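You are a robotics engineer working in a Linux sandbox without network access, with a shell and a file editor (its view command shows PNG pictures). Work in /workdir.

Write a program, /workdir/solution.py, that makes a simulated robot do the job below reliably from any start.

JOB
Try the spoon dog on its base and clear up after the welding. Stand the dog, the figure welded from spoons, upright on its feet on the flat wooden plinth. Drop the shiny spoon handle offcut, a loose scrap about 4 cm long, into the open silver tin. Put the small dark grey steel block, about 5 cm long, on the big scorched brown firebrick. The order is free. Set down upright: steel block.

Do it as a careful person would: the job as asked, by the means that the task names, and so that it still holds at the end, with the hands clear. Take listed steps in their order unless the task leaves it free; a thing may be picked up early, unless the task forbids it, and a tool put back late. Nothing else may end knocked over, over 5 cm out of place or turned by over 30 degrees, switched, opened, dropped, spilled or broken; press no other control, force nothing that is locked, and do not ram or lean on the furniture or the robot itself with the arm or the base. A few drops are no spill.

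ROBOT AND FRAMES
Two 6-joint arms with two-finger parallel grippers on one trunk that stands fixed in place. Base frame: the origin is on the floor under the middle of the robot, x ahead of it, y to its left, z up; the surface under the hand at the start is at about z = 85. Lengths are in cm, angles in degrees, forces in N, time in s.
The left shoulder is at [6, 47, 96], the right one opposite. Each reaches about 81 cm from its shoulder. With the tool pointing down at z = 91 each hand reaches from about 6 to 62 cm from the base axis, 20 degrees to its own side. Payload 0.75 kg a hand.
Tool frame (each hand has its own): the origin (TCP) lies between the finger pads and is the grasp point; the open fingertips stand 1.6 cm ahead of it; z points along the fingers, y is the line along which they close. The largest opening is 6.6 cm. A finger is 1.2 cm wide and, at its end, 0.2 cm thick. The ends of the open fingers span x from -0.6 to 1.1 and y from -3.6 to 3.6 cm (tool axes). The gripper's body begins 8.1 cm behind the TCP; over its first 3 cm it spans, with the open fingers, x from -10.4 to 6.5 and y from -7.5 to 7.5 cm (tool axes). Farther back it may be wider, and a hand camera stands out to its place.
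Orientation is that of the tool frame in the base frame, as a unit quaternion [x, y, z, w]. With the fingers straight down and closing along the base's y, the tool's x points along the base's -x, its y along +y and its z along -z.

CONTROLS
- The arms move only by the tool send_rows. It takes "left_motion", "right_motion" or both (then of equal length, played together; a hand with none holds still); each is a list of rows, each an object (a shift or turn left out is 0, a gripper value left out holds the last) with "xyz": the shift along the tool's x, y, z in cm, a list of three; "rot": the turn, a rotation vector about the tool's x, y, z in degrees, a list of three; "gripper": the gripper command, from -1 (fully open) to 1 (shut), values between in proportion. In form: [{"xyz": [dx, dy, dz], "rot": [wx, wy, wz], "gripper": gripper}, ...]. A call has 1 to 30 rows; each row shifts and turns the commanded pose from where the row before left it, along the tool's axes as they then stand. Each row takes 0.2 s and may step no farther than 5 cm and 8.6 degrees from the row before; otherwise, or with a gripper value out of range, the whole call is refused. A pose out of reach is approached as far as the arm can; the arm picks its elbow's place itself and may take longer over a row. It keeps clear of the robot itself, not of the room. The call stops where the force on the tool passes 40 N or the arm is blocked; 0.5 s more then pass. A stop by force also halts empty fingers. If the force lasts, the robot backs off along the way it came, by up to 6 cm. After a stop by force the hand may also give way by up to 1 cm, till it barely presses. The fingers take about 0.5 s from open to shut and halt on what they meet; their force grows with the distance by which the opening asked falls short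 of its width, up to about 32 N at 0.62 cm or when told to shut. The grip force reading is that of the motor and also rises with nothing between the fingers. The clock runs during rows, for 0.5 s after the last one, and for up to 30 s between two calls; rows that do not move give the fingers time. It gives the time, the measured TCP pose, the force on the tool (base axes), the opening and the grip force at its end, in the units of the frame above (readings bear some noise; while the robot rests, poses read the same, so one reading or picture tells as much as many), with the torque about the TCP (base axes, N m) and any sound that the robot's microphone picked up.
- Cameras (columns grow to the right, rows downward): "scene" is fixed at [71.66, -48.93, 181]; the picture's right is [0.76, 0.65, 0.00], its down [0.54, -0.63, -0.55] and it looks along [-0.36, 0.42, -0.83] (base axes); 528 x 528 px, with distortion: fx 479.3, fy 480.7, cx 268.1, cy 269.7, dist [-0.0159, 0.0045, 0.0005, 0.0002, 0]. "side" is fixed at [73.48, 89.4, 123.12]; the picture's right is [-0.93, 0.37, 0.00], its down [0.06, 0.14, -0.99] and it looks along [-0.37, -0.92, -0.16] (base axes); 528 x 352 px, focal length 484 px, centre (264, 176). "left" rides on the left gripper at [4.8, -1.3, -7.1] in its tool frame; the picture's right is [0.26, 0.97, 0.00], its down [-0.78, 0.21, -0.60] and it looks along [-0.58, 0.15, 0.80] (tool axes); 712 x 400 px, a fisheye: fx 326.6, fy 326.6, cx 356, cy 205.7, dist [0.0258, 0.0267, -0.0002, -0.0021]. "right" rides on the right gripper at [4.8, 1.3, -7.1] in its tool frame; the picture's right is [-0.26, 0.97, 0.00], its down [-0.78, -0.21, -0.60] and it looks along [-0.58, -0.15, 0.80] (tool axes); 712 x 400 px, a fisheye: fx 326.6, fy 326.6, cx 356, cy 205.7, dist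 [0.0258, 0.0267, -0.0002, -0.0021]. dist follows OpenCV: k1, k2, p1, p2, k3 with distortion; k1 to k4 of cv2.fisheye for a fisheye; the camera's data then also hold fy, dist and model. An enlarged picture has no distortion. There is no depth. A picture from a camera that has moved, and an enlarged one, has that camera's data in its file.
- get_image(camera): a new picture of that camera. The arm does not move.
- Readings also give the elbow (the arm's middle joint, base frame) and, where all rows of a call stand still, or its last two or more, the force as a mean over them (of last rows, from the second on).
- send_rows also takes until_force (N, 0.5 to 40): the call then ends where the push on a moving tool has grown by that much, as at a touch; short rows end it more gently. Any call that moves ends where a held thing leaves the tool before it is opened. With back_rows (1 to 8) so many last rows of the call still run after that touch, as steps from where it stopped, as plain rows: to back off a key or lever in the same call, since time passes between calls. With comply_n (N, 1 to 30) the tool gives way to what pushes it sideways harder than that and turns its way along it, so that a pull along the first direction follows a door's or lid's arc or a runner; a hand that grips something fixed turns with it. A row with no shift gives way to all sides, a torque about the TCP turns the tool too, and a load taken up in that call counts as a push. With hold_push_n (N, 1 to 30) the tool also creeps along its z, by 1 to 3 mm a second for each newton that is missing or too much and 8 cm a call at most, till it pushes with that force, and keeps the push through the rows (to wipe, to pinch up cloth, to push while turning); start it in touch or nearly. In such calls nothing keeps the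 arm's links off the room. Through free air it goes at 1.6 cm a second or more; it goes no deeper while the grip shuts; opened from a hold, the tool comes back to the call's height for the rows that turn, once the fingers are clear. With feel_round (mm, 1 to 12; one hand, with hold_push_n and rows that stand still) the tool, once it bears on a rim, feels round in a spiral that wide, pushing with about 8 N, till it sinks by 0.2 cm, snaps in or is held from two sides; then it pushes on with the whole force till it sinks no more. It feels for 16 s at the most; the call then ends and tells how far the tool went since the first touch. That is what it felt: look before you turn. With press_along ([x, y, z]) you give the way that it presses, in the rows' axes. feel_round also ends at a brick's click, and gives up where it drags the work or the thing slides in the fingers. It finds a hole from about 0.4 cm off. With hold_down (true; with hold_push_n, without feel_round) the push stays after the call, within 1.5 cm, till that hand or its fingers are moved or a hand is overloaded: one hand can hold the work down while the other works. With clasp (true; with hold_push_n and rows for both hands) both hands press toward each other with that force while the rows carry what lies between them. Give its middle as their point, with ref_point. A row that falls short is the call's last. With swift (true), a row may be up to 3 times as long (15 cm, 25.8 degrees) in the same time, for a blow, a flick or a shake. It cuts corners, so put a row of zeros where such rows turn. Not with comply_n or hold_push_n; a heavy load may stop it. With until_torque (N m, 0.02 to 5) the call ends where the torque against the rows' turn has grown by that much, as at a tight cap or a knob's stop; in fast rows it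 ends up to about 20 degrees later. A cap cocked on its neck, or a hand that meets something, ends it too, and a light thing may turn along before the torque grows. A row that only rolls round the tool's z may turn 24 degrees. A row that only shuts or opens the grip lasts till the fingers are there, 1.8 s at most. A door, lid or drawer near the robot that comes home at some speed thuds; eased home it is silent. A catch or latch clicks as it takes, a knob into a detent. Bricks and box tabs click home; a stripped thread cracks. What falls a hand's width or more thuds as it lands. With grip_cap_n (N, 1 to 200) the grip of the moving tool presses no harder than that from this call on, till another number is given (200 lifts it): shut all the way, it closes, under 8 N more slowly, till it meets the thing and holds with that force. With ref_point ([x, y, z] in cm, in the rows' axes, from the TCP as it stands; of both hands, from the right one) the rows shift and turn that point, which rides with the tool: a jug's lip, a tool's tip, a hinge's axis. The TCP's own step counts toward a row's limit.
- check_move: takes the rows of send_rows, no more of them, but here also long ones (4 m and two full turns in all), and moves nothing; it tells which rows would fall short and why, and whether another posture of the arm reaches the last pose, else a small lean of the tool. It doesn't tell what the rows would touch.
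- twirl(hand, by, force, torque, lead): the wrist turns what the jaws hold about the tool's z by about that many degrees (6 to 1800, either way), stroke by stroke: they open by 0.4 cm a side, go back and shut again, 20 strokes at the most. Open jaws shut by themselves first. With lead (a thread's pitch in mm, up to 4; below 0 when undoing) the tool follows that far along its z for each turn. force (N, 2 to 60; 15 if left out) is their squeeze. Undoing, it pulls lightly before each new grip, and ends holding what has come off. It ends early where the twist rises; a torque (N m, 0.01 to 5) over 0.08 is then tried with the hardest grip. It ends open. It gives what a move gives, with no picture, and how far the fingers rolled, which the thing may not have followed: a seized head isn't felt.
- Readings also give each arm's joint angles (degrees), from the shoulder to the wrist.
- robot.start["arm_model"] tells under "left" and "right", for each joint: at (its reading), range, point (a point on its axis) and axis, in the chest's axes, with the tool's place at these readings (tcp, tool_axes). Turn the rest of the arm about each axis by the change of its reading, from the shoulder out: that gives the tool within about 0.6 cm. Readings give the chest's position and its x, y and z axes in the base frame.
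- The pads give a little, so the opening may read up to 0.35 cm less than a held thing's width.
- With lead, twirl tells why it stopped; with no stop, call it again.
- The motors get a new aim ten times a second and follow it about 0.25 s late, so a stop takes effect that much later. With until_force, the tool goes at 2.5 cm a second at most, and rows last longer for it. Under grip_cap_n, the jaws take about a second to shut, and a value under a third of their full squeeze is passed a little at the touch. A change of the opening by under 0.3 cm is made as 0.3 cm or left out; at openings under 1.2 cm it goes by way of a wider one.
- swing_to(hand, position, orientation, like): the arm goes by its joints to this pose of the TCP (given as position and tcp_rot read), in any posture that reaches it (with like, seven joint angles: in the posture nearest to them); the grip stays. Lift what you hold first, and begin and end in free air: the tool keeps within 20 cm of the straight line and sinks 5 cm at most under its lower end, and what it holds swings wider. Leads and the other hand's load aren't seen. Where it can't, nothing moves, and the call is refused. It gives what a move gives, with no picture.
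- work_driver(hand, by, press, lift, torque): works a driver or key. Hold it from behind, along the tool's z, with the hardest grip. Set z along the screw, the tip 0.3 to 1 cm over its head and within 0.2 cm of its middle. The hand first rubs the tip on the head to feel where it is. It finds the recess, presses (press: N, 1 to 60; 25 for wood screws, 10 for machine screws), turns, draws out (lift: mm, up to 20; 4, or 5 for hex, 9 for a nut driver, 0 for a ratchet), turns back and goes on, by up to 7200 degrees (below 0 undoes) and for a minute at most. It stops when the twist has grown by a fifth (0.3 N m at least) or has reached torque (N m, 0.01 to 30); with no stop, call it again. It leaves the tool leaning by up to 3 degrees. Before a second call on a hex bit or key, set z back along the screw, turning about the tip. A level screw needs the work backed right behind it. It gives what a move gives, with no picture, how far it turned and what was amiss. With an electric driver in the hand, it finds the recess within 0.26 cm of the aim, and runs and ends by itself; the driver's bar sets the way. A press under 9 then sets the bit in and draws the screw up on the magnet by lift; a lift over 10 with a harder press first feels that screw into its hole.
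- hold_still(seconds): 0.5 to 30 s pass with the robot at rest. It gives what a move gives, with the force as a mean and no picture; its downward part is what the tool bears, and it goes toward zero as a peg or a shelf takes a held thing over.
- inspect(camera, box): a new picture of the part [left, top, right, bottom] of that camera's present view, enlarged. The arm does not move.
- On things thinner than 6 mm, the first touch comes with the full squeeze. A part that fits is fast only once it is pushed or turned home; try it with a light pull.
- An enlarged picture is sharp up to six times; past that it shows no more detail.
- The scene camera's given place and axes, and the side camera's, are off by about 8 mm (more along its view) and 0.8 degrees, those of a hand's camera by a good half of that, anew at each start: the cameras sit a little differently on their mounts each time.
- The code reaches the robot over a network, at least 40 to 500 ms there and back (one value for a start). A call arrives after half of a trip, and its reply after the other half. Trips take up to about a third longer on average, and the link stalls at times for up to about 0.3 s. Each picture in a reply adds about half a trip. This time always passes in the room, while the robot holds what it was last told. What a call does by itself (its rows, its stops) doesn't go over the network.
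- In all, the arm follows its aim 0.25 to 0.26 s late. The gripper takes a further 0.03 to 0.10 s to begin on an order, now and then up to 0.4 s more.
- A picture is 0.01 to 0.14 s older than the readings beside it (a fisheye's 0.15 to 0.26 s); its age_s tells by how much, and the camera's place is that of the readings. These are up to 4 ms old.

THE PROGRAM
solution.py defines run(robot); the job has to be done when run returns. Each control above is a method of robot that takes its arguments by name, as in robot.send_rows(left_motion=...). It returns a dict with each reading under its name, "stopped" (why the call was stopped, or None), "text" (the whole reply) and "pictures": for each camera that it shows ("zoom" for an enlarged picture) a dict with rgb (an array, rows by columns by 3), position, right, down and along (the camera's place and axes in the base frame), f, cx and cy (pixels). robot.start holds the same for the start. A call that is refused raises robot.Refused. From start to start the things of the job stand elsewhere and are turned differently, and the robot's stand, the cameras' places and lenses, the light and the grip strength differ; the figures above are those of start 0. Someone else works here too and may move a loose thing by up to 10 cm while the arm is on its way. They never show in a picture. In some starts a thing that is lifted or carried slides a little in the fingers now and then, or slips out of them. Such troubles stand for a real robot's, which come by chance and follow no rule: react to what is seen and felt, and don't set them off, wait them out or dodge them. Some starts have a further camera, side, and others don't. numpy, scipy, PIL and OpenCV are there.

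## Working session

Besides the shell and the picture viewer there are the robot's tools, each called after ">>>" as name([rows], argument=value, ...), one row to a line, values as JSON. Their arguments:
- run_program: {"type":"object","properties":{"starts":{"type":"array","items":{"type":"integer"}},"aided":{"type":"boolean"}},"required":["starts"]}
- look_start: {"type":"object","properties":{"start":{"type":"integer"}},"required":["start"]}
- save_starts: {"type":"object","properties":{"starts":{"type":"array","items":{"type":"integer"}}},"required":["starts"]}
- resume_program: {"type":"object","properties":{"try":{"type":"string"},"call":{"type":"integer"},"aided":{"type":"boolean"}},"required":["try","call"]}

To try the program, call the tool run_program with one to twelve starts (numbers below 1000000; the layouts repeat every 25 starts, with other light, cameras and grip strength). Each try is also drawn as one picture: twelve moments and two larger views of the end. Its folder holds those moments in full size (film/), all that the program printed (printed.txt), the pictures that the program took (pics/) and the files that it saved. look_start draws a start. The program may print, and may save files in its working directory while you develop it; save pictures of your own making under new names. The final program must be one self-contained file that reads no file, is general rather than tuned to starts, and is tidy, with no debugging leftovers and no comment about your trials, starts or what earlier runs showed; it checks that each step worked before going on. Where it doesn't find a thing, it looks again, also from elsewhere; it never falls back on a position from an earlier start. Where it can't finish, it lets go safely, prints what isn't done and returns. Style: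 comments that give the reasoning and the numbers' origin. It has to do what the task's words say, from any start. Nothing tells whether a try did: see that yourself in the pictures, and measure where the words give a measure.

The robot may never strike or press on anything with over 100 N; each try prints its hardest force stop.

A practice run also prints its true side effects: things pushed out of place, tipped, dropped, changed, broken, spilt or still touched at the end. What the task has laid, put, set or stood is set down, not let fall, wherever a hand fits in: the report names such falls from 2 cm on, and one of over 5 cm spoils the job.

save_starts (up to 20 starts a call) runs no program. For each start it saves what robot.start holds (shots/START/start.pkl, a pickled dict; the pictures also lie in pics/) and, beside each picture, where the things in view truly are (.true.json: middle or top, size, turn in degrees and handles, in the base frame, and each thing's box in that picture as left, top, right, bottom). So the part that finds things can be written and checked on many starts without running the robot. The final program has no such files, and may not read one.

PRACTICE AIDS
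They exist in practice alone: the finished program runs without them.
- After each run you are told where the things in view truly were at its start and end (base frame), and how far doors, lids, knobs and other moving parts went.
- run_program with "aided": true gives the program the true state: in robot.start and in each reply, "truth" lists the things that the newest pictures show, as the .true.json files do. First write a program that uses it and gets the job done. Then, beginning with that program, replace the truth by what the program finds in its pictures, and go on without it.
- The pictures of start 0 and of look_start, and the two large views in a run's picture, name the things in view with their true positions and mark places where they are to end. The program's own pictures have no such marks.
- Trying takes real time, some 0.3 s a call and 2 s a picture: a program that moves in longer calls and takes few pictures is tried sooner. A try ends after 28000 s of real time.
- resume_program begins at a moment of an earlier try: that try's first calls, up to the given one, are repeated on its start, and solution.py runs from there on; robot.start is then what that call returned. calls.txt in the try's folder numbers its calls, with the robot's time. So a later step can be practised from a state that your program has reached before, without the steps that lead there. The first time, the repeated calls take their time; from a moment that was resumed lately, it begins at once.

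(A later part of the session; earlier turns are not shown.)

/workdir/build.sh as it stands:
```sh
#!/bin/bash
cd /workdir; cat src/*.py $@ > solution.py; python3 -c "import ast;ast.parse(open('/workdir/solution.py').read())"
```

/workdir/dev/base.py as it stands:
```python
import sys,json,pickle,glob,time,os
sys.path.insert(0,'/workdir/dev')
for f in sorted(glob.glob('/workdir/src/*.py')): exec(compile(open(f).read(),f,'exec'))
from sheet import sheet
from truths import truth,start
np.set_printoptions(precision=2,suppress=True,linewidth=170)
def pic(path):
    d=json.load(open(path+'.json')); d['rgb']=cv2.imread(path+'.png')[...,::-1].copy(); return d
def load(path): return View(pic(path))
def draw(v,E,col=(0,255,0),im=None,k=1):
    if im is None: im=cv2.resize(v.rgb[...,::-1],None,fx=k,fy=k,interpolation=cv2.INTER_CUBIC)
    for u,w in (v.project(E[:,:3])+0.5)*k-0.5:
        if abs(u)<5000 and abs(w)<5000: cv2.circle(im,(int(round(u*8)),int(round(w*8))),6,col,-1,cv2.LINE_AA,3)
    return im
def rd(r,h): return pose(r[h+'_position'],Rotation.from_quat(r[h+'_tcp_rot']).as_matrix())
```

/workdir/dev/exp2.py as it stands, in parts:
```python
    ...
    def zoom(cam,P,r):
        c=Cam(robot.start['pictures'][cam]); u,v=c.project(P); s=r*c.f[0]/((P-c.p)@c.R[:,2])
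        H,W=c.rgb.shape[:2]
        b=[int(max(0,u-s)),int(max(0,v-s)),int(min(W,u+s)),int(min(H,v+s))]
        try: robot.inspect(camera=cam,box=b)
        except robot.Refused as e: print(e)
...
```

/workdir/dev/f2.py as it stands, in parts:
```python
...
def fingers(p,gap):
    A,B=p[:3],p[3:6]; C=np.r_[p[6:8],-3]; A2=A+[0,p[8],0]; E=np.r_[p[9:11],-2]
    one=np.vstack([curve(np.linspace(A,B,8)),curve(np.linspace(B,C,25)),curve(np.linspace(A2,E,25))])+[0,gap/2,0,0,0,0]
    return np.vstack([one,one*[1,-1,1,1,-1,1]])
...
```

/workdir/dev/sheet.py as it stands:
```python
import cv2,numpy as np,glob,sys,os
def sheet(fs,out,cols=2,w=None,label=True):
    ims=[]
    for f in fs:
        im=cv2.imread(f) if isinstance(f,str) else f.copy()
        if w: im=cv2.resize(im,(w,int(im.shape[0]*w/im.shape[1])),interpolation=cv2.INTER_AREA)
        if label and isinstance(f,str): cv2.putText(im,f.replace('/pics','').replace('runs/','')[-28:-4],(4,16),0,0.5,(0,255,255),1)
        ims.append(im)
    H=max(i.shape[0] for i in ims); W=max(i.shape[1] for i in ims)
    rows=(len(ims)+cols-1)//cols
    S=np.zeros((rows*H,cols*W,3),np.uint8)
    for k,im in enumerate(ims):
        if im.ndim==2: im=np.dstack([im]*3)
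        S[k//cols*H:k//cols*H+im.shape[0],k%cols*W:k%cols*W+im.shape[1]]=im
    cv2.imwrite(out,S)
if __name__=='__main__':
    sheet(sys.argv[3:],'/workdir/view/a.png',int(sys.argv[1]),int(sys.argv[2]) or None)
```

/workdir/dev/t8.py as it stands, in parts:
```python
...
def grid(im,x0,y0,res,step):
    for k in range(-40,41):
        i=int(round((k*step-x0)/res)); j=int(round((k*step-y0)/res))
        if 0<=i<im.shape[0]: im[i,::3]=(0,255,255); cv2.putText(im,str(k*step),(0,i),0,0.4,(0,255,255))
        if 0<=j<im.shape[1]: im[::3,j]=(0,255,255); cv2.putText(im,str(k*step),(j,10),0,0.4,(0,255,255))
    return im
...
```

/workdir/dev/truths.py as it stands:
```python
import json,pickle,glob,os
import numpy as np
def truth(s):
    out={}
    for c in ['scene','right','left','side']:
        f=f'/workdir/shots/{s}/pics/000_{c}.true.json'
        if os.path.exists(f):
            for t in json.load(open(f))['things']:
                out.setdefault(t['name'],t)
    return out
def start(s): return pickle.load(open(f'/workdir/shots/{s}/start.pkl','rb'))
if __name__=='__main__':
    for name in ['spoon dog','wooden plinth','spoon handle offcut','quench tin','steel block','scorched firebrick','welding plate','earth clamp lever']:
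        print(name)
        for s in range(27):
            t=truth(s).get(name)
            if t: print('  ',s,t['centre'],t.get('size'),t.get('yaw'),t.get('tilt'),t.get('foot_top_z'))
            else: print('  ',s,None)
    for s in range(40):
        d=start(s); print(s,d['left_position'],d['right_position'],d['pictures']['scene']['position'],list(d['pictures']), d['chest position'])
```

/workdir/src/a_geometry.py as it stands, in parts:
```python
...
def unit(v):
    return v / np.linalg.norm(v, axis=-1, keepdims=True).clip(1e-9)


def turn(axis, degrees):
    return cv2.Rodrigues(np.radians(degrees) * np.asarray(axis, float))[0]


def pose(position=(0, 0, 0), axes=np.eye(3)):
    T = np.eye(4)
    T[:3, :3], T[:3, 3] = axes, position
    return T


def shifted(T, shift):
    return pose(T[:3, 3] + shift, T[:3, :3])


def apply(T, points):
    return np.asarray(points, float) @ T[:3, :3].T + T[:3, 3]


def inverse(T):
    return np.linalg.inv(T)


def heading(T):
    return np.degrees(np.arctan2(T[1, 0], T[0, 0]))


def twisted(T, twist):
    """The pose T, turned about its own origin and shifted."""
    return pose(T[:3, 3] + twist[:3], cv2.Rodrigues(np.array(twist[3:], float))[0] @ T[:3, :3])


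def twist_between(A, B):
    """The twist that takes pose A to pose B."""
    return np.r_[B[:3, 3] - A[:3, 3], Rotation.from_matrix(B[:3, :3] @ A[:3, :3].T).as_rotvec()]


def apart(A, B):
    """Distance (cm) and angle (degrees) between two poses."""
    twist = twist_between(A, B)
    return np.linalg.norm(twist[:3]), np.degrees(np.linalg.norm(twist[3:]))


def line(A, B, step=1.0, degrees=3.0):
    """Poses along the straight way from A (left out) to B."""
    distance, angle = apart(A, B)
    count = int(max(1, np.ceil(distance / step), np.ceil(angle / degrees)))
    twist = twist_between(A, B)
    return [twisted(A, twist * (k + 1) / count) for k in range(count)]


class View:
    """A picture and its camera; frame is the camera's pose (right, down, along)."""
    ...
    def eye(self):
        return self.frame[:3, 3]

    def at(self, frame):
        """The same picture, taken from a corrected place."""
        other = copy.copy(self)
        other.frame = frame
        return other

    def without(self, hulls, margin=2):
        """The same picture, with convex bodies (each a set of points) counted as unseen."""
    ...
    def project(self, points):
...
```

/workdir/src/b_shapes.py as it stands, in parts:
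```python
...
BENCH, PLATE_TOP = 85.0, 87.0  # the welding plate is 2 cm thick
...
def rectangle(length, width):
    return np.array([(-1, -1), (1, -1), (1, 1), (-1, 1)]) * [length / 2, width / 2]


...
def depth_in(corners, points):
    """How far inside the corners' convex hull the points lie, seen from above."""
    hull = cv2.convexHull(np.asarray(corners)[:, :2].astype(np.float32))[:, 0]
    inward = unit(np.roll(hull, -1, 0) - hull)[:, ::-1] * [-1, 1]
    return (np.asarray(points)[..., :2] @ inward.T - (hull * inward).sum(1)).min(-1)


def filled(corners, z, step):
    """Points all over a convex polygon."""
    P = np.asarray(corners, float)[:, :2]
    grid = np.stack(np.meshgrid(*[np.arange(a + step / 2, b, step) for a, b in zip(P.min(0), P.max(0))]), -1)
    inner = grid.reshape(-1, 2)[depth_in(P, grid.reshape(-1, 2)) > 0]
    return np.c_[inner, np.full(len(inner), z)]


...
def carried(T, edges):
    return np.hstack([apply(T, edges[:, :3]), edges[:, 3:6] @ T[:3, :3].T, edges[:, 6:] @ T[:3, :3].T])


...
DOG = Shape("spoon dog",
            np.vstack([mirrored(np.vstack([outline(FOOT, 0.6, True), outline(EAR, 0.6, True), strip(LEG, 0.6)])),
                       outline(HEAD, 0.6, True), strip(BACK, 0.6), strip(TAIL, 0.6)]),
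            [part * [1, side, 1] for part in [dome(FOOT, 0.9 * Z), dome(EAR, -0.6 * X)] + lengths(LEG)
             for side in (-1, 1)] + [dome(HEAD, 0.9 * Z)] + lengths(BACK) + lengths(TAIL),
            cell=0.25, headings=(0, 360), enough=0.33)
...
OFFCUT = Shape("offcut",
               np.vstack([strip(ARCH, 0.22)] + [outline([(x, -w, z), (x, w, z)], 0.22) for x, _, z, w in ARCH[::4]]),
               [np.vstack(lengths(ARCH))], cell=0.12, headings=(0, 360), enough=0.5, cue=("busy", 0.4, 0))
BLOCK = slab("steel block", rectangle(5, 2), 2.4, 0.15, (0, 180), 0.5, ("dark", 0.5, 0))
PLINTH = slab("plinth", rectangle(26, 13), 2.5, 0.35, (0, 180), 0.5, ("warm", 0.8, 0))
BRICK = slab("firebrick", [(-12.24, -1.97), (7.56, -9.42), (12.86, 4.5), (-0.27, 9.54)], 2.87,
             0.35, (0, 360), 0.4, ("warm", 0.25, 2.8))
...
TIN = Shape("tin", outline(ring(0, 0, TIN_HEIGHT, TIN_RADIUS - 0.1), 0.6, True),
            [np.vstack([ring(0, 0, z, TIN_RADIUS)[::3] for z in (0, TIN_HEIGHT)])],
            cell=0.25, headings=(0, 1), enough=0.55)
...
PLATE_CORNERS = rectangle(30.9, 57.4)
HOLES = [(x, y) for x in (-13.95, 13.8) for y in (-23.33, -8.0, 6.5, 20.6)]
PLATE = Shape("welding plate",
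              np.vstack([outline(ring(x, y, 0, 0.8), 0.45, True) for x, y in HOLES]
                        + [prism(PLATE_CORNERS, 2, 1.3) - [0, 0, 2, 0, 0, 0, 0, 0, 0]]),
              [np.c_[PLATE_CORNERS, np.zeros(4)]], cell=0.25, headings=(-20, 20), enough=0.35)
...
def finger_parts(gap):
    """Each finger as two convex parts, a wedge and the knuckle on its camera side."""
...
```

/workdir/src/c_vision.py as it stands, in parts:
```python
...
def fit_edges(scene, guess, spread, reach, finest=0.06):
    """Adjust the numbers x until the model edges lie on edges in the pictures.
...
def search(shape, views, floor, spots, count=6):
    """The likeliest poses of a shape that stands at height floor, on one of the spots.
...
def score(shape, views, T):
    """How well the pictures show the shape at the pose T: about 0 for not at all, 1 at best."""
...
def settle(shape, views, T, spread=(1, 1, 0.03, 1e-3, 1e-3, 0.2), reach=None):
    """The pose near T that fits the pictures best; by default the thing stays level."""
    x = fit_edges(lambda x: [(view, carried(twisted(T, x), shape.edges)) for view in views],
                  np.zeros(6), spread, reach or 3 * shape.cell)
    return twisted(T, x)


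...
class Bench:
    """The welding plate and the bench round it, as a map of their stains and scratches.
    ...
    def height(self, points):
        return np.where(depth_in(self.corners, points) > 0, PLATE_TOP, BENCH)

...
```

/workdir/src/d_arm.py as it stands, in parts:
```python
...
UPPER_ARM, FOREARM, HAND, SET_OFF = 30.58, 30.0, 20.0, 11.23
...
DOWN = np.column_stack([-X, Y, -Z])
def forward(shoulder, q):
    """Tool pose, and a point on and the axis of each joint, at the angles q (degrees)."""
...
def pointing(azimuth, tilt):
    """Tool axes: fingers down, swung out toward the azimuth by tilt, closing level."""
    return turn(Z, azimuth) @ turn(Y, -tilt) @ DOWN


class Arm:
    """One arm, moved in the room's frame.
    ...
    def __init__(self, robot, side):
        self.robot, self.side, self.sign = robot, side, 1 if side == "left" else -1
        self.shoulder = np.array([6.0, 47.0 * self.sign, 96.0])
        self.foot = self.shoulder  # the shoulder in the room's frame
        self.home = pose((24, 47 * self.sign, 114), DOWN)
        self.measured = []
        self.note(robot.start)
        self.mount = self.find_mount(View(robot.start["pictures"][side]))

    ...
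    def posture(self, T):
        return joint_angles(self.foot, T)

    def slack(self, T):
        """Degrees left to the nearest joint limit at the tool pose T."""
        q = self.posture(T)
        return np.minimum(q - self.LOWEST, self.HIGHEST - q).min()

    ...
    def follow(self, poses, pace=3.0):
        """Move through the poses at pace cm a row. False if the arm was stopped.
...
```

```bash
cd /workdir && cat > src/e_room.py <<'EOF'
# ---------------------------------------------------------------------- room


class Trouble(Exception):
    """A step did not work; the text says what was seen or felt."""


def hand_boxes(gap):
    """The gripper as boxes (low and high corners, tool frame); the last six are the fingers."""
    body = [(-3.5, -7.5, -11.5, 3.2, 7.5, -8.1), (-3.5, -3.5, -23.5, 3.5, 3.5, -8.1),
            (-10.5, -2.5, -14, -3, 2.5, -8.1), (3, -3, -10.5, 6.5, 3, -6.4)]
    finger = np.array([(-0.65, 0, 0, 1.2, 0.9, 1.62), (-1.8, 0.15, -3, 1.8, 2.2, 0), (-3.2, 0.5, -8.1, 3.45, 3.9, -3)])
    finger = finger + gap / 2 * np.r_[Y, Y]
    boxes = np.vstack([body, finger, finger[:, [0, 4, 2, 3, 1, 5]] * [1, -1, 1, 1, -1, 1]])
    return boxes[:, :3], boxes[:, 3:]


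CUBE = np.array([(x, y, z) for x in (0, 1) for y in (0, 1) for z in (0, 1)])
LINK_RADIUS = 4.5
CEILING = 141.0  # the bench lamp's head hangs at about 145


class Room:
    """The arms, the bench and where the things were last seen."""

    def __init__(self, robot):
        self.robot = robot
        self.arms = [Arm(robot, side) for side in ("left", "right")]
        self.overview = View(robot.start["pictures"]["scene"])
        self.correction = np.eye(4)  # of the fixed camera's pose
        self.bench = None
        self.at = {}

    # ---- seeing

    def robot_parts(self):
        parts = []
        for arm in self.arms:
            tool = arm.tool
            parts += [apply(tool, low - 0.3 + CUBE * (high - low + 0.6)) for low, high in zip(*hand_boxes(arm.gap))]
            joints = forward(arm.foot, arm.posture(tool))[1][1:4]
            parts += [np.vstack([p + (2 * CUBE - 1) * 3.5 for p in pair]) for pair in zip(joints, joints[1:])]
        return parts

    def enlarged(self, box):
        view = View(self.robot.inspect(camera="scene", box=[int(b) for b in box])["pictures"]["zoom"])
        return view.at(self.correction @ view.frame).without(self.robot_parts())

    def tiles(self):
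        """The bench within the arms' reach, through the fixed camera, about three times enlarged."""
        uv = self.overview.project(filled(rectangle(55, 110) + [50, 0], BENCH, 4))
        size = np.array(self.overview.open.shape[::-1])
        boxes = [np.r_[low, low + 0.36 * size] for low in 0.32 * size * np.indices((3, 3)).reshape(2, -1).T]
        return [self.enlarged(b) for b in boxes if ((uv > b[:2] + 10) & (uv < b[2:] - 10)).all(1).sum() > 3]

    def close_up(self, point, radius):
        camera = self.overview.at(self.correction @ self.overview.frame)
        size = np.array(camera.open.shape[::-1])
        half = min(radius * camera.focal[0] / np.linalg.norm(point - camera.eye), size.min() / 2)
        middle = np.clip(camera.project(point), half, size - half)
        return self.enlarged(np.r_[middle - half, middle + half])

    def parts(self, shapes):
        return [apply(self.at[shape], part) for shape in shapes if shape in self.at for part in shape.parts]

    def top(self, shape):
        return self.at[shape][2, 3] + shape.height

    def ground(self, points, shape=None):
        """The height at which a shape would rest at these points."""
        z = self.bench.height(points)
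        for slab in (PLINTH, BRICK):
            if slab in self.at and shape not in (PLINTH, BRICK, TIN):
                z = np.where(depth_in(self.parts([slab])[0], points) > 0, self.top(slab), z)
        return z

    def unhidden(self, views, shape, floor):
        """The views less the things that are tall enough to hide this one."""
        taller = [other for other in self.at if other is not shape and self.top(other) > floor + shape.height - 0.5]
        return [view.without(self.parts(taller)) for view in views]

    def seek(self, shape, views, near=None, within=13.0, floors=None):
        """Find a shape in the views, near a pose or anywhere, and note it. True if it is there."""
        spots = self.bench.grid[5::10, 5::10].reshape(-1, 3)
        if near is not None:
            spots = spots[np.hypot(*(spots - near[:3, 3])[:, :2].T) < within]
        heights = self.ground(spots, shape)
        matches = []
        for floor in floors or np.unique(heights):
            here = spots[np.abs(heights - floor) < 0.1]
            for other in self.at:  # two things cannot stand in one place
                if other not in (shape, DOG) and self.top(other) > floor + 0.5 > self.at[other][2, 3]:
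                    here = here[depth_in(self.parts([other])[0], here) < -0.25 * shape.radius]
            if len(here):
                clear = self.unhidden(views, shape, floor)
                guesses = search(shape, clear, floor, here)
                if near is not None and abs(near[2, 3] - floor) < 0.5:
                    guesses.append(near)
                matches += [(score(shape, clear, T), T) for T in (settle(shape, clear, T) for T in guesses)]
        best, T = max(matches, key=lambda match: match[0], default=(0, None))
        self.debug = sorted(matches, key=lambda match: -match[0])
        if best >= shape.enough:
            self.at[shape] = T
        return best >= shape.enough

    def find_plate(self, views):
        """Find the plate, and by its known height and level correct the fixed camera."""
        anywhere = filled(rectangle(45, 120) + [42, 0], PLATE_TOP, 1.0)
        plinth = search(PLINTH, views, PLATE_TOP, anywhere, 1)[0]
        clear = [view.without([apply(plinth, PLINTH.parts[0])]) for view in views]
        # The holes repeat along the plate; that it carries the plinth tells which is which.
        spots = anywhere[depth_in(PLATE_CORNERS + plinth[:2, 3], anywhere) > 1.5]
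        holes = PLATE.edges[np.hypot(*(np.abs(PLATE.edges[:, None, :2] - HOLES)).T).min(0) < 0.9]
        matches = []
        for guess in search(PLATE, clear, PLATE_TOP, spots, 4):
            def corrected(x):
                change = twisted(guess, np.r_[0, 0, x[:3], 0]) @ inverse(guess)
                return change, twisted(guess, np.r_[x[3:5], 0, 0, 0, x[5]])

            def scene(x, edges):
                change, plate = corrected(x)
                return [(view.at(change @ view.frame), carried(plate, edges)) for view in clear]

            spread = [1.5, 0.015, 0.015, 2, 2, 0.05]
            x = fit_edges(lambda x: scene(x, np.vstack([holes, PLATE.edges[::3]])), np.zeros(6), spread, 1.2, 0.15)
            x = fit_edges(lambda x: scene(x, np.vstack([holes, PLATE.edges[::6]])), x, spread, 0.5)
            change, plate = corrected(x)
            matches.append((score(PLATE, [view.at(change @ view.frame) for view in clear], plate), change, plate))
        best, change, plate = max(matches, key=lambda match: match[0])
        self.debug = sorted(matches, key=lambda match: -match[0])
        if best < PLATE.enough:
            return None
        self.correction, self.bench = change @ self.correction, Bench(plate)
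        return [view.at(change @ view.frame) for view in views]

    # ---- keeping clear

    def obstacles(self, but=None):
        """Points of all that the robot must not touch."""
        # The earth clamp bites the plate's rear left corner, its lever rising away from it.
        # Beside the plate stand bent spoons up to 12 cm tall; before it, nothing over 5 cm.
        clamp = [(x, y, min(1.8 + 0.3 * (y - 26.6), 6)) for x in (-13.4, -11.6) for y in np.arange(26.6, 46, 1.0)]
        beside = [(x, side * y, 10.5) for x in range(-12, 20, 4) for y in range(40, 64, 4) for side in (-1, 1)]
        before = [(x, y, 3) for x in range(20, 48, 4) for y in range(-52, 56, 4)]
        return np.vstack([apply(self.bench.plate, clamp + beside + before)]
                         + [apply(T, shape.body) for shape, T in self.at.items() if shape is not but])

    def clearance(self, arm, T, gap, obstacles):
        """Least distance of the arm from anything. All but the fingers are counted 1 cm fatter."""
        low, high = hand_boxes(gap)
        fat = np.r_[np.ones(4), np.zeros(6)]
        p = apply(inverse(T), obstacles)
        p = p[np.linalg.norm(p + 9 * Z, axis=1) < 22][:, None]
        out = np.maximum(low - p, p - high)
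        distances = [(np.linalg.norm(out.clip(0), axis=-1) + out.max(-1).clip(None, 0) - fat).min(initial=9)]
        corners = apply(T, low[:4, None] + CUBE * (high - low)[:4, None])
        distances.append(corners[..., 2].min() - PLATE_TOP - 1)
        elbow, wrist = forward(arm.foot, arm.posture(T))[1][2:4]
        along = ((obstacles - elbow) @ (wrist - elbow) / FOREARM ** 2).clip(0, 1)
        distances.append(np.linalg.norm(obstacles - elbow - along[:, None] * (wrist - elbow), axis=1).min()
                         - LINK_RADIUS - 1)
        distances.append(CEILING - wrist[2] - LINK_RADIUS + 2)
        # The arm's own foot and turret, 11 cm round, up to the shoulder and a little over.
        low_parts = np.vstack([corners.reshape(-1, 3), wrist - LINK_RADIUS * Z])
        distances.append(np.maximum(np.hypot(*(low_parts - arm.foot)[:, :2].T) - 12, low_parts[:, 2] - 106).min())
        return min(distances)

    def route(self, arm, A, B, gap, held=None, grip=None, level=False):
        """The lowest clear way from A to B, as poses: up, across and down; or None.

        Across goes straight if it can, else by the joints, which a thing that has to
        stay level does not allow.
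        """
        obstacles = self.obstacles(but=held)
        tree = cKDTree(obstacles)

        def room_at(T):
            room = self.clearance(arm, T, gap, obstacles)
            lowest = apply(T, np.vstack(finger_parts(gap)[:2]))
            if held:
                body = apply(T @ inverse(grip), held.body)
                room, lowest = min(room, tree.query(body)[0].min()), np.vstack([lowest, body])
            return min(room, (lowest[:, 2] - self.ground(lowest)).min())

        def clear(poses):
            for T in poses:
                # Near the two ends the way may be as tight as they are.
                need = min([1.2 if held else 2.0] + [room - 0.15 + 0.25 * max(0, apart(T, end)[0] - 1) for end, room in ends])
                if arm.slack(T) < least or room_at(T) < need:
                    return False
            return True

        ends, least = [(T, room_at(T)) for T in (A, B)], min(arm.slack(A), arm.slack(B), 0) - 4
        lower = min(A[2, 3], B[2, 3])
        for z in [lower] + list(np.arange(max(A[2, 3], B[2, 3]), 122, 2.0)):
            up, over = (reachable(arm, shifted(T, max(0, z - T[2, 3]) * Z)) for T in (A, B))
            rise, fall = line(A, up, 2, 5), line(over, B, 2, 5)
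            if not (clear(rise) and clear(fall)):
                continue
            qa, qb = arm.posture(up), arm.posture(over)
            swing = [forward(arm.foot, q)[0] for q in np.linspace(qa, qb, 2 + int(np.abs(qb - qa).max() / 4))[1:]]
            straight = line(up, over, 2, 5)
            jump = np.abs(np.diff([qa] + [arm.posture(T) for T in straight], axis=0)).max()
            for across in ([straight] if jump < 12 else []) + ([] if level else [swing]):
                if clear(across):
                    return [T for leg, start in ((rise, A), (across, up), (fall, over)) for T in leg
                            if max(apart(start, leg[-1])) > 0.05]
        return None

    def travel(self, arm, B, pace=4.0, **carrying):
        """Go to B by a clear way, with the other arm out of it."""
        other = self.arms[1 - self.arms.index(arm)]
        if apart(other.tool, other.home)[0] > 6 and B is not arm.home:
            self.travel(other, other.home)
        way = self.route(arm, arm.tool, B, arm.gap, **carrying)
        if way is None:
            raise Trouble(f"the {arm.side} arm has no clear way")
        if not arm.follow(way, pace):
            raise Trouble(f"the {arm.side} arm was stopped on its way")


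def reachable(arm, T):
    """T, drawn level toward the shoulder as far as is needed to leave the elbow bent."""
    wrist = T[:3, 3] - HAND * T[:3, 2] - arm.foot
    excess = np.hypot(*wrist[:2]) - np.sqrt(max(59.5 ** 2 - wrist[2] ** 2, 1))
    return shifted(T, -max(excess, 0) * unit(wrist * [1, 1, 0]))


EOF
cat > dev/exp5.py <<'EOF'
import pickle,time
np.set_printoptions(precision=2,suppress=True,linewidth=170)
def run(robot):
    tr={t['name']:t for t in robot.start['truth']}
    room=Room(robot); log=[]
    for arm in room.arms: arm.follow([arm.home],4)
    views=room.find_plate(room.tiles()); P=room.bench.plate
    W=P@inverse(pose(np.array(tr['welding plate']['centre'])+Z))
    for shape,floor in((TIN,85),(DOG,87),(PLINTH,87),(BRICK,87)): print(shape.name,room.seek(shape,views,floors=[floor]),round(room.debug[0][0],2),end='; ')
    room.bench.draw([v.without(room.parts(room.at)) for v in views])
    def look(arm,tag):
        t0=time.time(); v=arm.look(room.bench); g,f=arm.debug
        e=twist_between(g,f[0]) if f else np.zeros(6)
        print(arm.side,tag,room.bench.debug,e[:3],np.degrees(e[3:]),np.sqrt(np.diag(f[1]))[:3] if f else None,round(time.time()-t0,1),file=out)
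        log.append(dict(side=arm.side,tag=tag,read=arm.read,gap=arm.gap,mount=arm.mount,frame=v.frame,found=f,guess=g))
    out=open('out.txt','w')
    def true(n,z): return W@pose(np.r_[tr[n]['centre'][:2],z],turn(Z,tr[n]['yaw']+(90 if 'block' in n else 180)))
    for arm in room.arms:
        T=reachable(arm,pose((27,P[1,3]+(16 if arm.sign>0 else -10),113),DOWN))
        room.travel(arm,T); look(arm,'overview')
        for n,z,zz in(('spoon handle offcut',87,1),('steel block',87,2.4),('spoon dog',87,10.1)):
            O=true(n,z); opts=[]
            for az in(0,180):
                for tilt in(0,15,-15,30,-30):
                    G=O@pose((1 if zz>5 else 0,0,zz+.5),pointing(az,tilt)); H=G@pose(-8*Z)
                    if min(arm.slack(G),arm.slack(H))>0 and min(room.clearance(arm,G@pose(-d*Z),6.6,room.obstacles()) for d in(4,8))>1: opts.append((abs(tilt)+.05*abs(arm.posture(G)[5]),az,tilt,G))
            if not opts: continue
            _,az,tilt,G=min(opts,key=lambda o:o[0])
            try:
                room.travel(arm,G@pose(-8*Z)); look(arm,f'{n} {az} {tilt} hover')
                for d in(4,3):
                    U=G@pose(-d*Z); arm.follow([U],2); print('    left over',twist_between(arm.tool,U)[:3],file=out)
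                for k in range(3): arm.follow([U],2); print('    corrected',twist_between(arm.tool,U)[:3],np.degrees(twist_between(arm.tool,U)[3:]),file=out)
                look(arm,f'{n} near'); arm.follow([G@pose(-8*Z)])
            except Trouble as e: print(e,file=out)
    room.travel(arm,arm.home); out.close()
    pickle.dump((log,room.correction,P,W),open('log.pkl','wb'))
EOF
./build.sh dev/exp5.py; cat > dev/s4.py <<'EOF'
from base import *
class Fake:
    def __init__(s,st): s.start=st
for f in sorted(glob.glob('runs/007_start*')):
    s=int(f.split('start')[1]); t=truth(s); room=Room(Fake(start(s)))
    for a in room.arms: a.read=a.home
    views=[load(p[:-4]).without(room.robot_parts()) for p in sorted(glob.glob(f+'/pics/*zoom.png'))]
    t0=time.time(); views=room.find_plate(views); m=room.debug; pc=np.array(t['welding plate']['centre']); P=room.bench.plate
    second=[a[0] for a in m if apart(a[2],P)[0]>3]
    print(s,f'plate {m[0][0]:.2f}',np.round(second[:1],2),round(heading(P),1),round(time.time()-t0,1),end=''); W=pose(pc+[0,0,1])@inverse(P); out=''
    for shape,name,floor in((TIN,'quench tin',85),(DOG,'spoon dog',87),(PLINTH,'wooden plinth',87),(BRICK,'scorched firebrick',87),(BLOCK,'steel block',87),(OFFCUT,'spoon handle offcut',87)):
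        t0=time.time(); room.seek(shape,views,floors=[floor]); mm=room.debug; c=np.array(t[name]['centre']); T=W@mm[0][1]
        second=[a for a,U in mm if apart(U,mm[0][1])[0]>2]
        out+=f' | {shape.name[:5]} {mm[0][0]:.2f} {second[0] if second else 0:4.2f} {np.linalg.norm(T[:2,3]-c[:2]):.1f}'
    print(out,flush=True)
EOF
time python3 dev/s4.py
```

```text
1 plate 0.57 [0.37] 0.8 1.3 | tin 0.95 0.33 0.1 | spoon 0.48 0.23 0.2 | plint 0.94 0.51 0.2 | fireb 0.66 0.46 0.1 | steel 0.69 0.44 0.3 | offcu 0.50 0.48 5.1
13 plate 0.74 [0.48] -0.3 1.3 | tin 0.95 0.34 0.0 | spoon 0.70 0.17 0.2 | plint 0.92 0.63 0.1 | fireb 0.66 0.50 0.1 | steel 0.53 0.35 0.2 | offcu 0.72 0.40 0.2
15 plate 0.68 [0.22] -0.7 1.3 | tin 0.95 0.56 0.1 | spoon 0.51 0.19 0.1 | plint 0.96 0.65 0.2 | fireb 0.63 0.36 0.1 | steel 0.74 0.34 0.2 | offcu 0.58 0.55 48.5
17 plate 0.77 [0.49] -0.5 1.3 | tin 0.93 0.25 0.2 | spoon 0.60 0.21 0.1 | plint 0.92 0.59 0.0 | fireb 0.76 0.54 0.1 | steel 0.47 0.32 0.1 | offcu 0.81 0.53 0.0
20 plate 0.75 [0.46] 0.2 1.3 | tin 0.93 0.29 0.0 | spoon 0.57 0.18 0.1 | plint 0.94 0.64 0.1 | fireb 0.80 0.60 0.0 | steel 0.77 0.30 0.1 | offcu 0.71 0.56 0.1
22 plate 0.72 [0.51] -0.2 1.3 | tin 0.95 0.33 0.1 | spoon 0.53 0.23 0.2 | plint 0.93 0.57 0.1 | fireb 0.72 0.51 0.0 | steel 0.50 0.37 0.2 | offcu 0.76 0.48 0.2
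23 plate 0.68 [0.24] 0.3 1.4 | tin 0.92 0.42 0.1 | spoon 0.52 0.21 0.1 | plint 0.94 0.57 0.1 | fireb 0.76 0.47 0.0 | steel 0.70 0.40 0.2 | offcu 0.80 0.54 0.1
32 plate 0.76 [0.47] 0.4 1.3 | tin 0.92 0.33 0.0 | spoon 0.51 0.18 0.1 | plint 0.93 0.60 0.1 | fireb 0.63 0.44 0.0 | steel 0.63 0.35 0.2 | offcu 0.50 0.48 5.2
39 plate 0.74 [0.28] 0.1 1.4 | tin 0.88 0.29 0.0 | spoon 0.58 0.19 0.1 | plint 0.96 0.61 0.1 | fireb 0.78 0.48 0.0 | steel 0.56 0.29 0.2 | offcu 0.74 0.43 0.2
6 plate 0.66 [0.3] -0.0 1.3 | tin 0.93 0.34 0.1 | spoon 0.65 0.20 0.1 | plint 0.95 0.56 0.1 | fireb 0.77 0.47 0.1 | steel 0.50 0.38 2.1 | offcu 0.76 0.39 0.2
7 plate 0.76 [0.32] -0.2 1.4 | tin 0.87 0.33 0.0 | spoon 0.57 0.20 0.1 | plint 0.96 0.56 0.1 | fireb 0.68 0.44 0.0 | steel 0.45 0.42 27.7 | offcu 0.80 0.52 0.1
9 plate 0.66 [0.39] 0.2 1.5 | tin 0.95 0.38 0.1 | spoon 0.52 0.26 0.1 | plint 0.95 0.60 0.1 | fireb 0.62 0.40 0.0 | steel 0.69 0.44 0.2 | offcu 0.43 0.41 57.4
real	1m13.712s
user	1m10.391s
sys	0m1.721s
```

>>> run_program(starts=[1,7,13,6], aided=true)

```text
start 1: the program ran to its end; ended at 76 s after 42 calls; force stops 0; side effects: none; picture: runs/008_start1/film.png
truly, at the start (base frame, cm): spoon dog middle [48.6, 12.8, 96.2], turned -152.0 degrees; wooden plinth middle [43.1, -11.9, 88.2], turned 17.0 degrees; spoon handle offcut middle [35.4, 34.5, 87.5], turned -112.0 degrees; quench tin middle [72.6, 13.8, 90.7], turned -92.0 degrees; steel block middle [31.3, 9.8, 88.2], turned 129.0 degrees; scorched firebrick middle [46.9, 31.8, 88.5], turned -90.0 degrees; lamp arm middle [56.0, -55.4, 120.1], turned to 0.0 degrees (shut 0.0, open 35.0); earth clamp lever middle [31.3, 45.0, 89.8], turned to -1.0 degrees (shut 0.0, open 22.0); lamp head middle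 [28.8, -41.7, 149.3], turned to 0.0 degrees (shut 0.0, open 60.0); earth clamp middle [31.3, 44.6, 86.2], turned -90.0 degrees; welding plate middle [43.8, 9.7, 86.0], turned -90.0 degrees; bent spoon leg middle [42.6, 54.5, 91.1], turned -110.0 degrees; lamp button middle [53.6, -56.2, 86.6], slid to -0.0 (shut 0.0, open 0.4); bent spoon leg middle [37.9, 61.7, 91.1], turned -80.0 degrees; pliers middle [54.8, 51.1, 85.8], turned 90.0 degrees
truly, at the end (base frame, cm): spoon dog middle [48.6, 12.8, 96.2], turned -152.0 degrees; wooden plinth middle [43.1, -11.9, 88.2], turned 17.0 degrees; spoon handle offcut middle [35.4, 34.5, 87.5], turned -112.0 degrees; quench tin middle [72.6, 13.8, 90.7], turned -92.0 degrees; steel block middle [31.3, 9.8, 88.2], turned 129.0 degrees; scorched firebrick middle [44.0, 24.1, 88.5], turned -89.0 degrees; earth clamp lever middle [31.3, 45.0, 89.8], turned to -1.0 degrees (shut 0.0, open 22.0); earth clamp middle [31.3, 44.6, 86.2], turned -90.0 degrees; bent spoon leg middle [42.6, 54.5, 91.1], turned -110.0 degrees; bent spoon leg middle [37.9, 61.7, 91.1], turned -80.0 degrees; lamp arm middle [56.0, -55.4, 120.1], turned to 0.0 degrees (shut 0.0, open 35.0); lamp head middle [28.8, -41.7, 149.3], turned to 0.0 degrees (shut 0.0, open 60.0); pliers middle [54.8, 51.1, 85.8], turned 90.0 degrees; lamp button middle [53.6, -56.2, 86.6], slid to -0.0 (shut 0.0, open 0.4); teaspoon middle [36.5, 76.0, 85.4], turned -90.0 degrees; teaspoon middle [44.9, 73.5, 85.4], turned -93.0 degrees
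truly, parts that move: lamp arm turns from 0 (shut) to 35 (open) degrees: 0 at the start, 0 to 0 on the way, 0 at the end; earth clamp lever turns from 0 (shut) to 22 (open) degrees: -1 at the start, -1 to -1 on the way, -1 at the end; lamp head turns from 0 (shut) to 60 (open) degrees: 0 at the start, 0 to 0 on the way, 0 at the end; lamp button slides from 0 (shut) to 4 (open) mm: -0 at the start, -0 to -0 on the way, -0 at the end
tin True 0.96; spoon dog True 0.48; plinth True 0.94; firebrick True 0.67;

start 7: the program ran to its end; ended at 60 s after 32 calls; force stops 0; side effects: none; picture: runs/008_start7/film.png
truly, at the start (base frame, cm): spoon dog middle [48.6, 7.8, 96.2], turned -152.0 degrees; wooden plinth middle [47.0, -11.1, 88.2], turned -179.0 degrees; spoon handle offcut middle [35.4, 29.5, 87.5], turned -112.0 degrees; quench tin middle [69.9, 15.4, 90.7], turned 94.0 degrees; steel block middle [30.5, 5.1, 88.2], turned -173.0 degrees; scorched firebrick middle [46.9, 26.8, 88.5], turned -90.0 degrees; lamp arm middle [56.0, -60.4, 120.1], turned to 0.0 degrees (shut 0.0, open 35.0); earth clamp lever middle [31.3, 40.0, 89.8], turned to -1.0 degrees (shut 0.0, open 22.0); lamp head middle [28.8, -46.7, 149.3], turned to 0.0 degrees (shut 0.0, open 60.0); earth clamp middle [31.3, 39.6, 86.2], turned -90.0 degrees; welding plate middle [43.8, 4.7, 86.0], turned -90.0 degrees; bent spoon leg middle [42.6, 49.5, 91.1], turned -110.0 degrees; lamp button middle [53.6, -61.2, 86.6], slid to -0.0 (shut 0.0, open 0.4); bent spoon leg middle [37.9, 56.7, 91.1], turned -80.0 degrees
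truly, at the end (base frame, cm): spoon dog middle [48.6, 7.8, 96.2], turned -152.0 degrees; wooden plinth middle [47.0, -11.1, 88.2], turned -179.0 degrees; spoon handle offcut middle [35.4, 29.5, 87.5], turned -112.0 degrees; quench tin middle [69.9, 15.4, 90.7], turned 94.0 degrees; steel block middle [32.4, 12.8, 88.2], turned -173.0 degrees; scorched firebrick middle [46.9, 26.8, 88.5], turned -90.0 degrees; earth clamp lever middle [31.3, 40.0, 89.8], turned to -1.0 degrees (shut 0.0, open 22.0); bent spoon leg middle [37.9, 56.7, 91.1], turned -80.0 degrees; earth clamp middle [31.3, 39.6, 86.2], turned -90.0 degrees; bent spoon leg middle [42.6, 49.5, 91.1], turned -110.0 degrees; lamp arm middle [56.0, -60.4, 120.1], turned to 0.0 degrees (shut 0.0, open 35.0); lamp head middle [28.8, -46.7, 149.3], turned to 0.0 degrees (shut 0.0, open 60.0); lamp button middle [53.6, -61.2, 86.6], slid to -0.0 (shut 0.0, open 0.4); pliers middle [54.8, 46.1, 85.8], turned 90.0 degrees
truly, parts that move: lamp arm turns from 0 (shut) to 35 (open) degrees: 0 at the start, 0 to 0 on the way, 0 at the end; earth clamp lever turns from 0 (shut) to 22 (open) degrees: -1 at the start, -1 to -1 on the way, -1 at the end; lamp head turns from 0 (shut) to 60 (open) degrees: 0 at the start, 0 to 0 on the way, 0 at the end; lamp button slides from 0 (shut) to 4 (open) mm: -0 at the start, -0 to -0 on the way, -0 at the end; top bench drawer slides from 0 (shut) to 380 (open) mm: 0 at the start, 0 to 0 on the way, 0 at the end
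tin True 0.87; spoon dog True 0.56; plinth True 0.96; firebrick True 0.69;

start 13: the program ran to its end; ended at 69 s after 40 calls; force stops 0; side effects: none; picture: runs/008_start13/film.png
truly, at the start (base frame, cm): spoon dog middle [43.6, -12.2, 96.2], turned -152.0 degrees; wooden plinth middle [36.6, -36.8, 88.2], turned 18.0 degrees; spoon handle offcut middle [30.4, 9.5, 87.5], turned -112.0 degrees; quench tin middle [70.1, -13.3, 90.7], turned -136.0 degrees; steel block middle [26.5, -14.3, 88.2], turned -42.0 degrees; scorched firebrick middle [41.9, 6.8, 88.5], turned -90.0 degrees; bent spoon leg middle [32.9, 36.7, 91.1], turned -80.0 degrees; teaspoon middle [31.5, 51.0, 85.4], turned -90.0 degrees; teaspoon middle [39.9, 48.5, 85.4], turned -93.0 degrees; welding plate middle [38.8, -15.3, 86.0], turned -90.0 degrees; bent spoon leg middle [37.6, 29.5, 91.1], turned -110.0 degrees; teaspoon middle [44.6, 48.0, 85.4], turned -86.0 degrees; spoon handle middle [34.1, 62.5, 85.4], turned to 0.0 degrees (shut 0.0, open 90.0); spoon handle middle [39.2, 61.5, 85.4], turned to 0.0 degrees (shut 0.0, open 90.0); spoon handle middle [44.8, 61.5, 85.4], turned to 0.0 degrees (shut 0.0, open 90.0); earth clamp lever middle [26.3, 20.0, 89.8], turned to -1.0 degrees (shut 0.0, open 22.0)
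truly, at the end (base frame, cm): spoon dog middle [43.6, -12.2, 96.2], turned -152.0 degrees; wooden plinth middle [36.6, -36.8, 88.2], turned 18.0 degrees; spoon handle offcut middle [30.4, 9.5, 87.5], turned -112.0 degrees; quench tin middle [70.1, -13.3, 90.7], turned -136.0 degrees; steel block middle [26.5, -14.3, 88.2], turned -42.0 degrees; scorched firebrick middle [41.9, 6.8, 88.5], turned -90.0 degrees; bent spoon leg middle [32.9, 36.7, 91.1], turned -80.0 degrees; teaspoon middle [31.5, 51.0, 85.4], turned -90.0 degrees; teaspoon middle [39.9, 48.5, 85.4], turned -93.0 degrees; bent spoon leg middle [37.6, 29.5, 91.1], turned -110.0 degrees; teaspoon middle [44.6, 48.0, 85.4], turned -86.0 degrees; earth clamp lever middle [26.3, 20.0, 89.8], turned to -1.0 degrees (shut 0.0, open 22.0); earth clamp middle [26.3, 19.6, 86.2], turned -90.0 degrees; lamp head middle [23.8, -66.7, 149.3], turned to 0.0 degrees (shut 0.0, open 60.0); welding torch middle [54.0, 48.6, 86.4], turned -90.0 degrees; lamp arm middle [51.0, -80.4, 120.1], turned to 0.0 degrees (shut 0.0, open 35.0)
truly, parts that move: spoon handle turns from 0 (shut) to 90 (open) degrees: 0 at the start, 0 to 0 on the way, 0 at the end; spoon handle turns from 0 (shut) to 90 (open) degrees: 0 at the start, 0 to 0 on the way, 0 at the end; spoon handle turns from 0 (shut) to 90 (open) degrees: 0 at the start, 0 to 0 on the way, 0 at the end; earth clamp lever turns from 0 (shut) to 22 (open) degrees: -1 at the start, -1 to -1 on the way, -1 at the end; lamp head turns from 0 (shut) to 60 (open) degrees: 0 at the start, 0 to 0 on the way, 0 at the end; lamp arm turns from 0 (shut) to 35 (open) degrees: 0 at the start, 0 to 0 on the way, 0 at the end; top bench drawer slides from 0 (shut) to 380 (open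) mm: 0 at the start, 0 to 0 on the way, 0 at the end; torch trigger slides from 0 (shut) to 5 (open) mm: -0 at the start, -0 to -0 on the way, -0 at the end
tin True 0.96; spoon dog True 0.7; plinth True 0.93; firebrick True 0.69;

start 6: the program ran to its end; ended at 71 s after 32 calls; force stops 0; side effects: none; picture: runs/008_start6/film.png
truly, at the start (base frame, cm): spoon dog middle [43.6, 7.8, 96.2], turned -152.0 degrees; wooden plinth middle [35.9, -16.3, 88.2], turned -11.0 degrees; spoon handle offcut middle [30.4, 29.5, 87.5], turned -112.0 degrees; quench tin middle [67.8, 14.3, 90.7], turned -61.0 degrees; steel block middle [25.9, 6.5, 88.2], turned -135.0 degrees; scorched firebrick middle [41.9, 26.8, 88.5], turned -90.0 degrees; lamp arm middle [51.0, -60.4, 120.1], turned to 0.0 degrees (shut 0.0, open 35.0); earth clamp lever middle [26.3, 40.0, 89.8], turned to -1.0 degrees (shut 0.0, open 22.0); earth clamp middle [26.3, 39.6, 86.2], turned -90.0 degrees; bent spoon leg middle [37.6, 49.5, 91.1], turned -110.0 degrees; lamp button middle [48.6, -61.2, 86.6], slid to -0.0 (shut 0.0, open 0.4); welding plate middle [38.8, 4.7, 86.0], turned -90.0 degrees; bent spoon leg middle [32.9, 56.7, 91.1], turned -80.0 degrees; pliers middle [49.8, 46.1, 85.8], turned 90.0 degrees; broken firebrick middle [59.9, 41.0, 86.5], turned -90.0 degrees
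truly, at the end (base frame, cm): spoon dog middle [43.6, 7.8, 96.2], turned -152.0 degrees; wooden plinth middle [35.9, -16.3, 88.2], turned -11.0 degrees; spoon handle offcut middle [30.4, 29.5, 87.5], turned -112.0 degrees; quench tin middle [67.8, 14.3, 90.7], turned -61.0 degrees; steel block middle [25.9, 6.5, 88.2], turned -135.0 degrees; scorched firebrick middle [41.9, 26.8, 88.5], turned -90.0 degrees; earth clamp lever middle [26.3, 40.0, 89.8], turned to -1.0 degrees (shut 0.0, open 22.0); bent spoon leg middle [32.9, 56.7, 91.1], turned -80.0 degrees; bent spoon leg middle [37.6, 49.5, 91.1], turned -110.0 degrees; earth clamp middle [26.3, 39.6, 86.2], turned -90.0 degrees; lamp arm middle [51.0, -60.4, 120.1], turned to 0.0 degrees (shut 0.0, open 35.0); pliers middle [49.8, 46.1, 85.8], turned 90.0 degrees; lamp button middle [48.6, -61.2, 86.6], slid to -0.0 (shut 0.0, open 0.4); broken firebrick middle [59.9, 41.0, 86.5], turned -90.0 degrees
truly, parts that move: lamp arm turns from 0 (shut) to 35 (open) degrees: 0 at the start, 0 to 0 on the way, 0 at the end; earth clamp lever turns from 0 (shut) to 22 (open) degrees: -1 at the start, -1 to -1 on the way, -1 at the end; lamp button slides from 0 (shut) to 4 (open) mm: -0 at the start, -0 to -0 on the way, -0 at the end; top bench drawer slides from 0 (shut) to 380 (open) mm: 0 at the start, 0 to 0 on the way, 0 at the end
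tin True 0.94; spoon dog True 0.66; plinth True 0.96; firebrick True 0.77;
```

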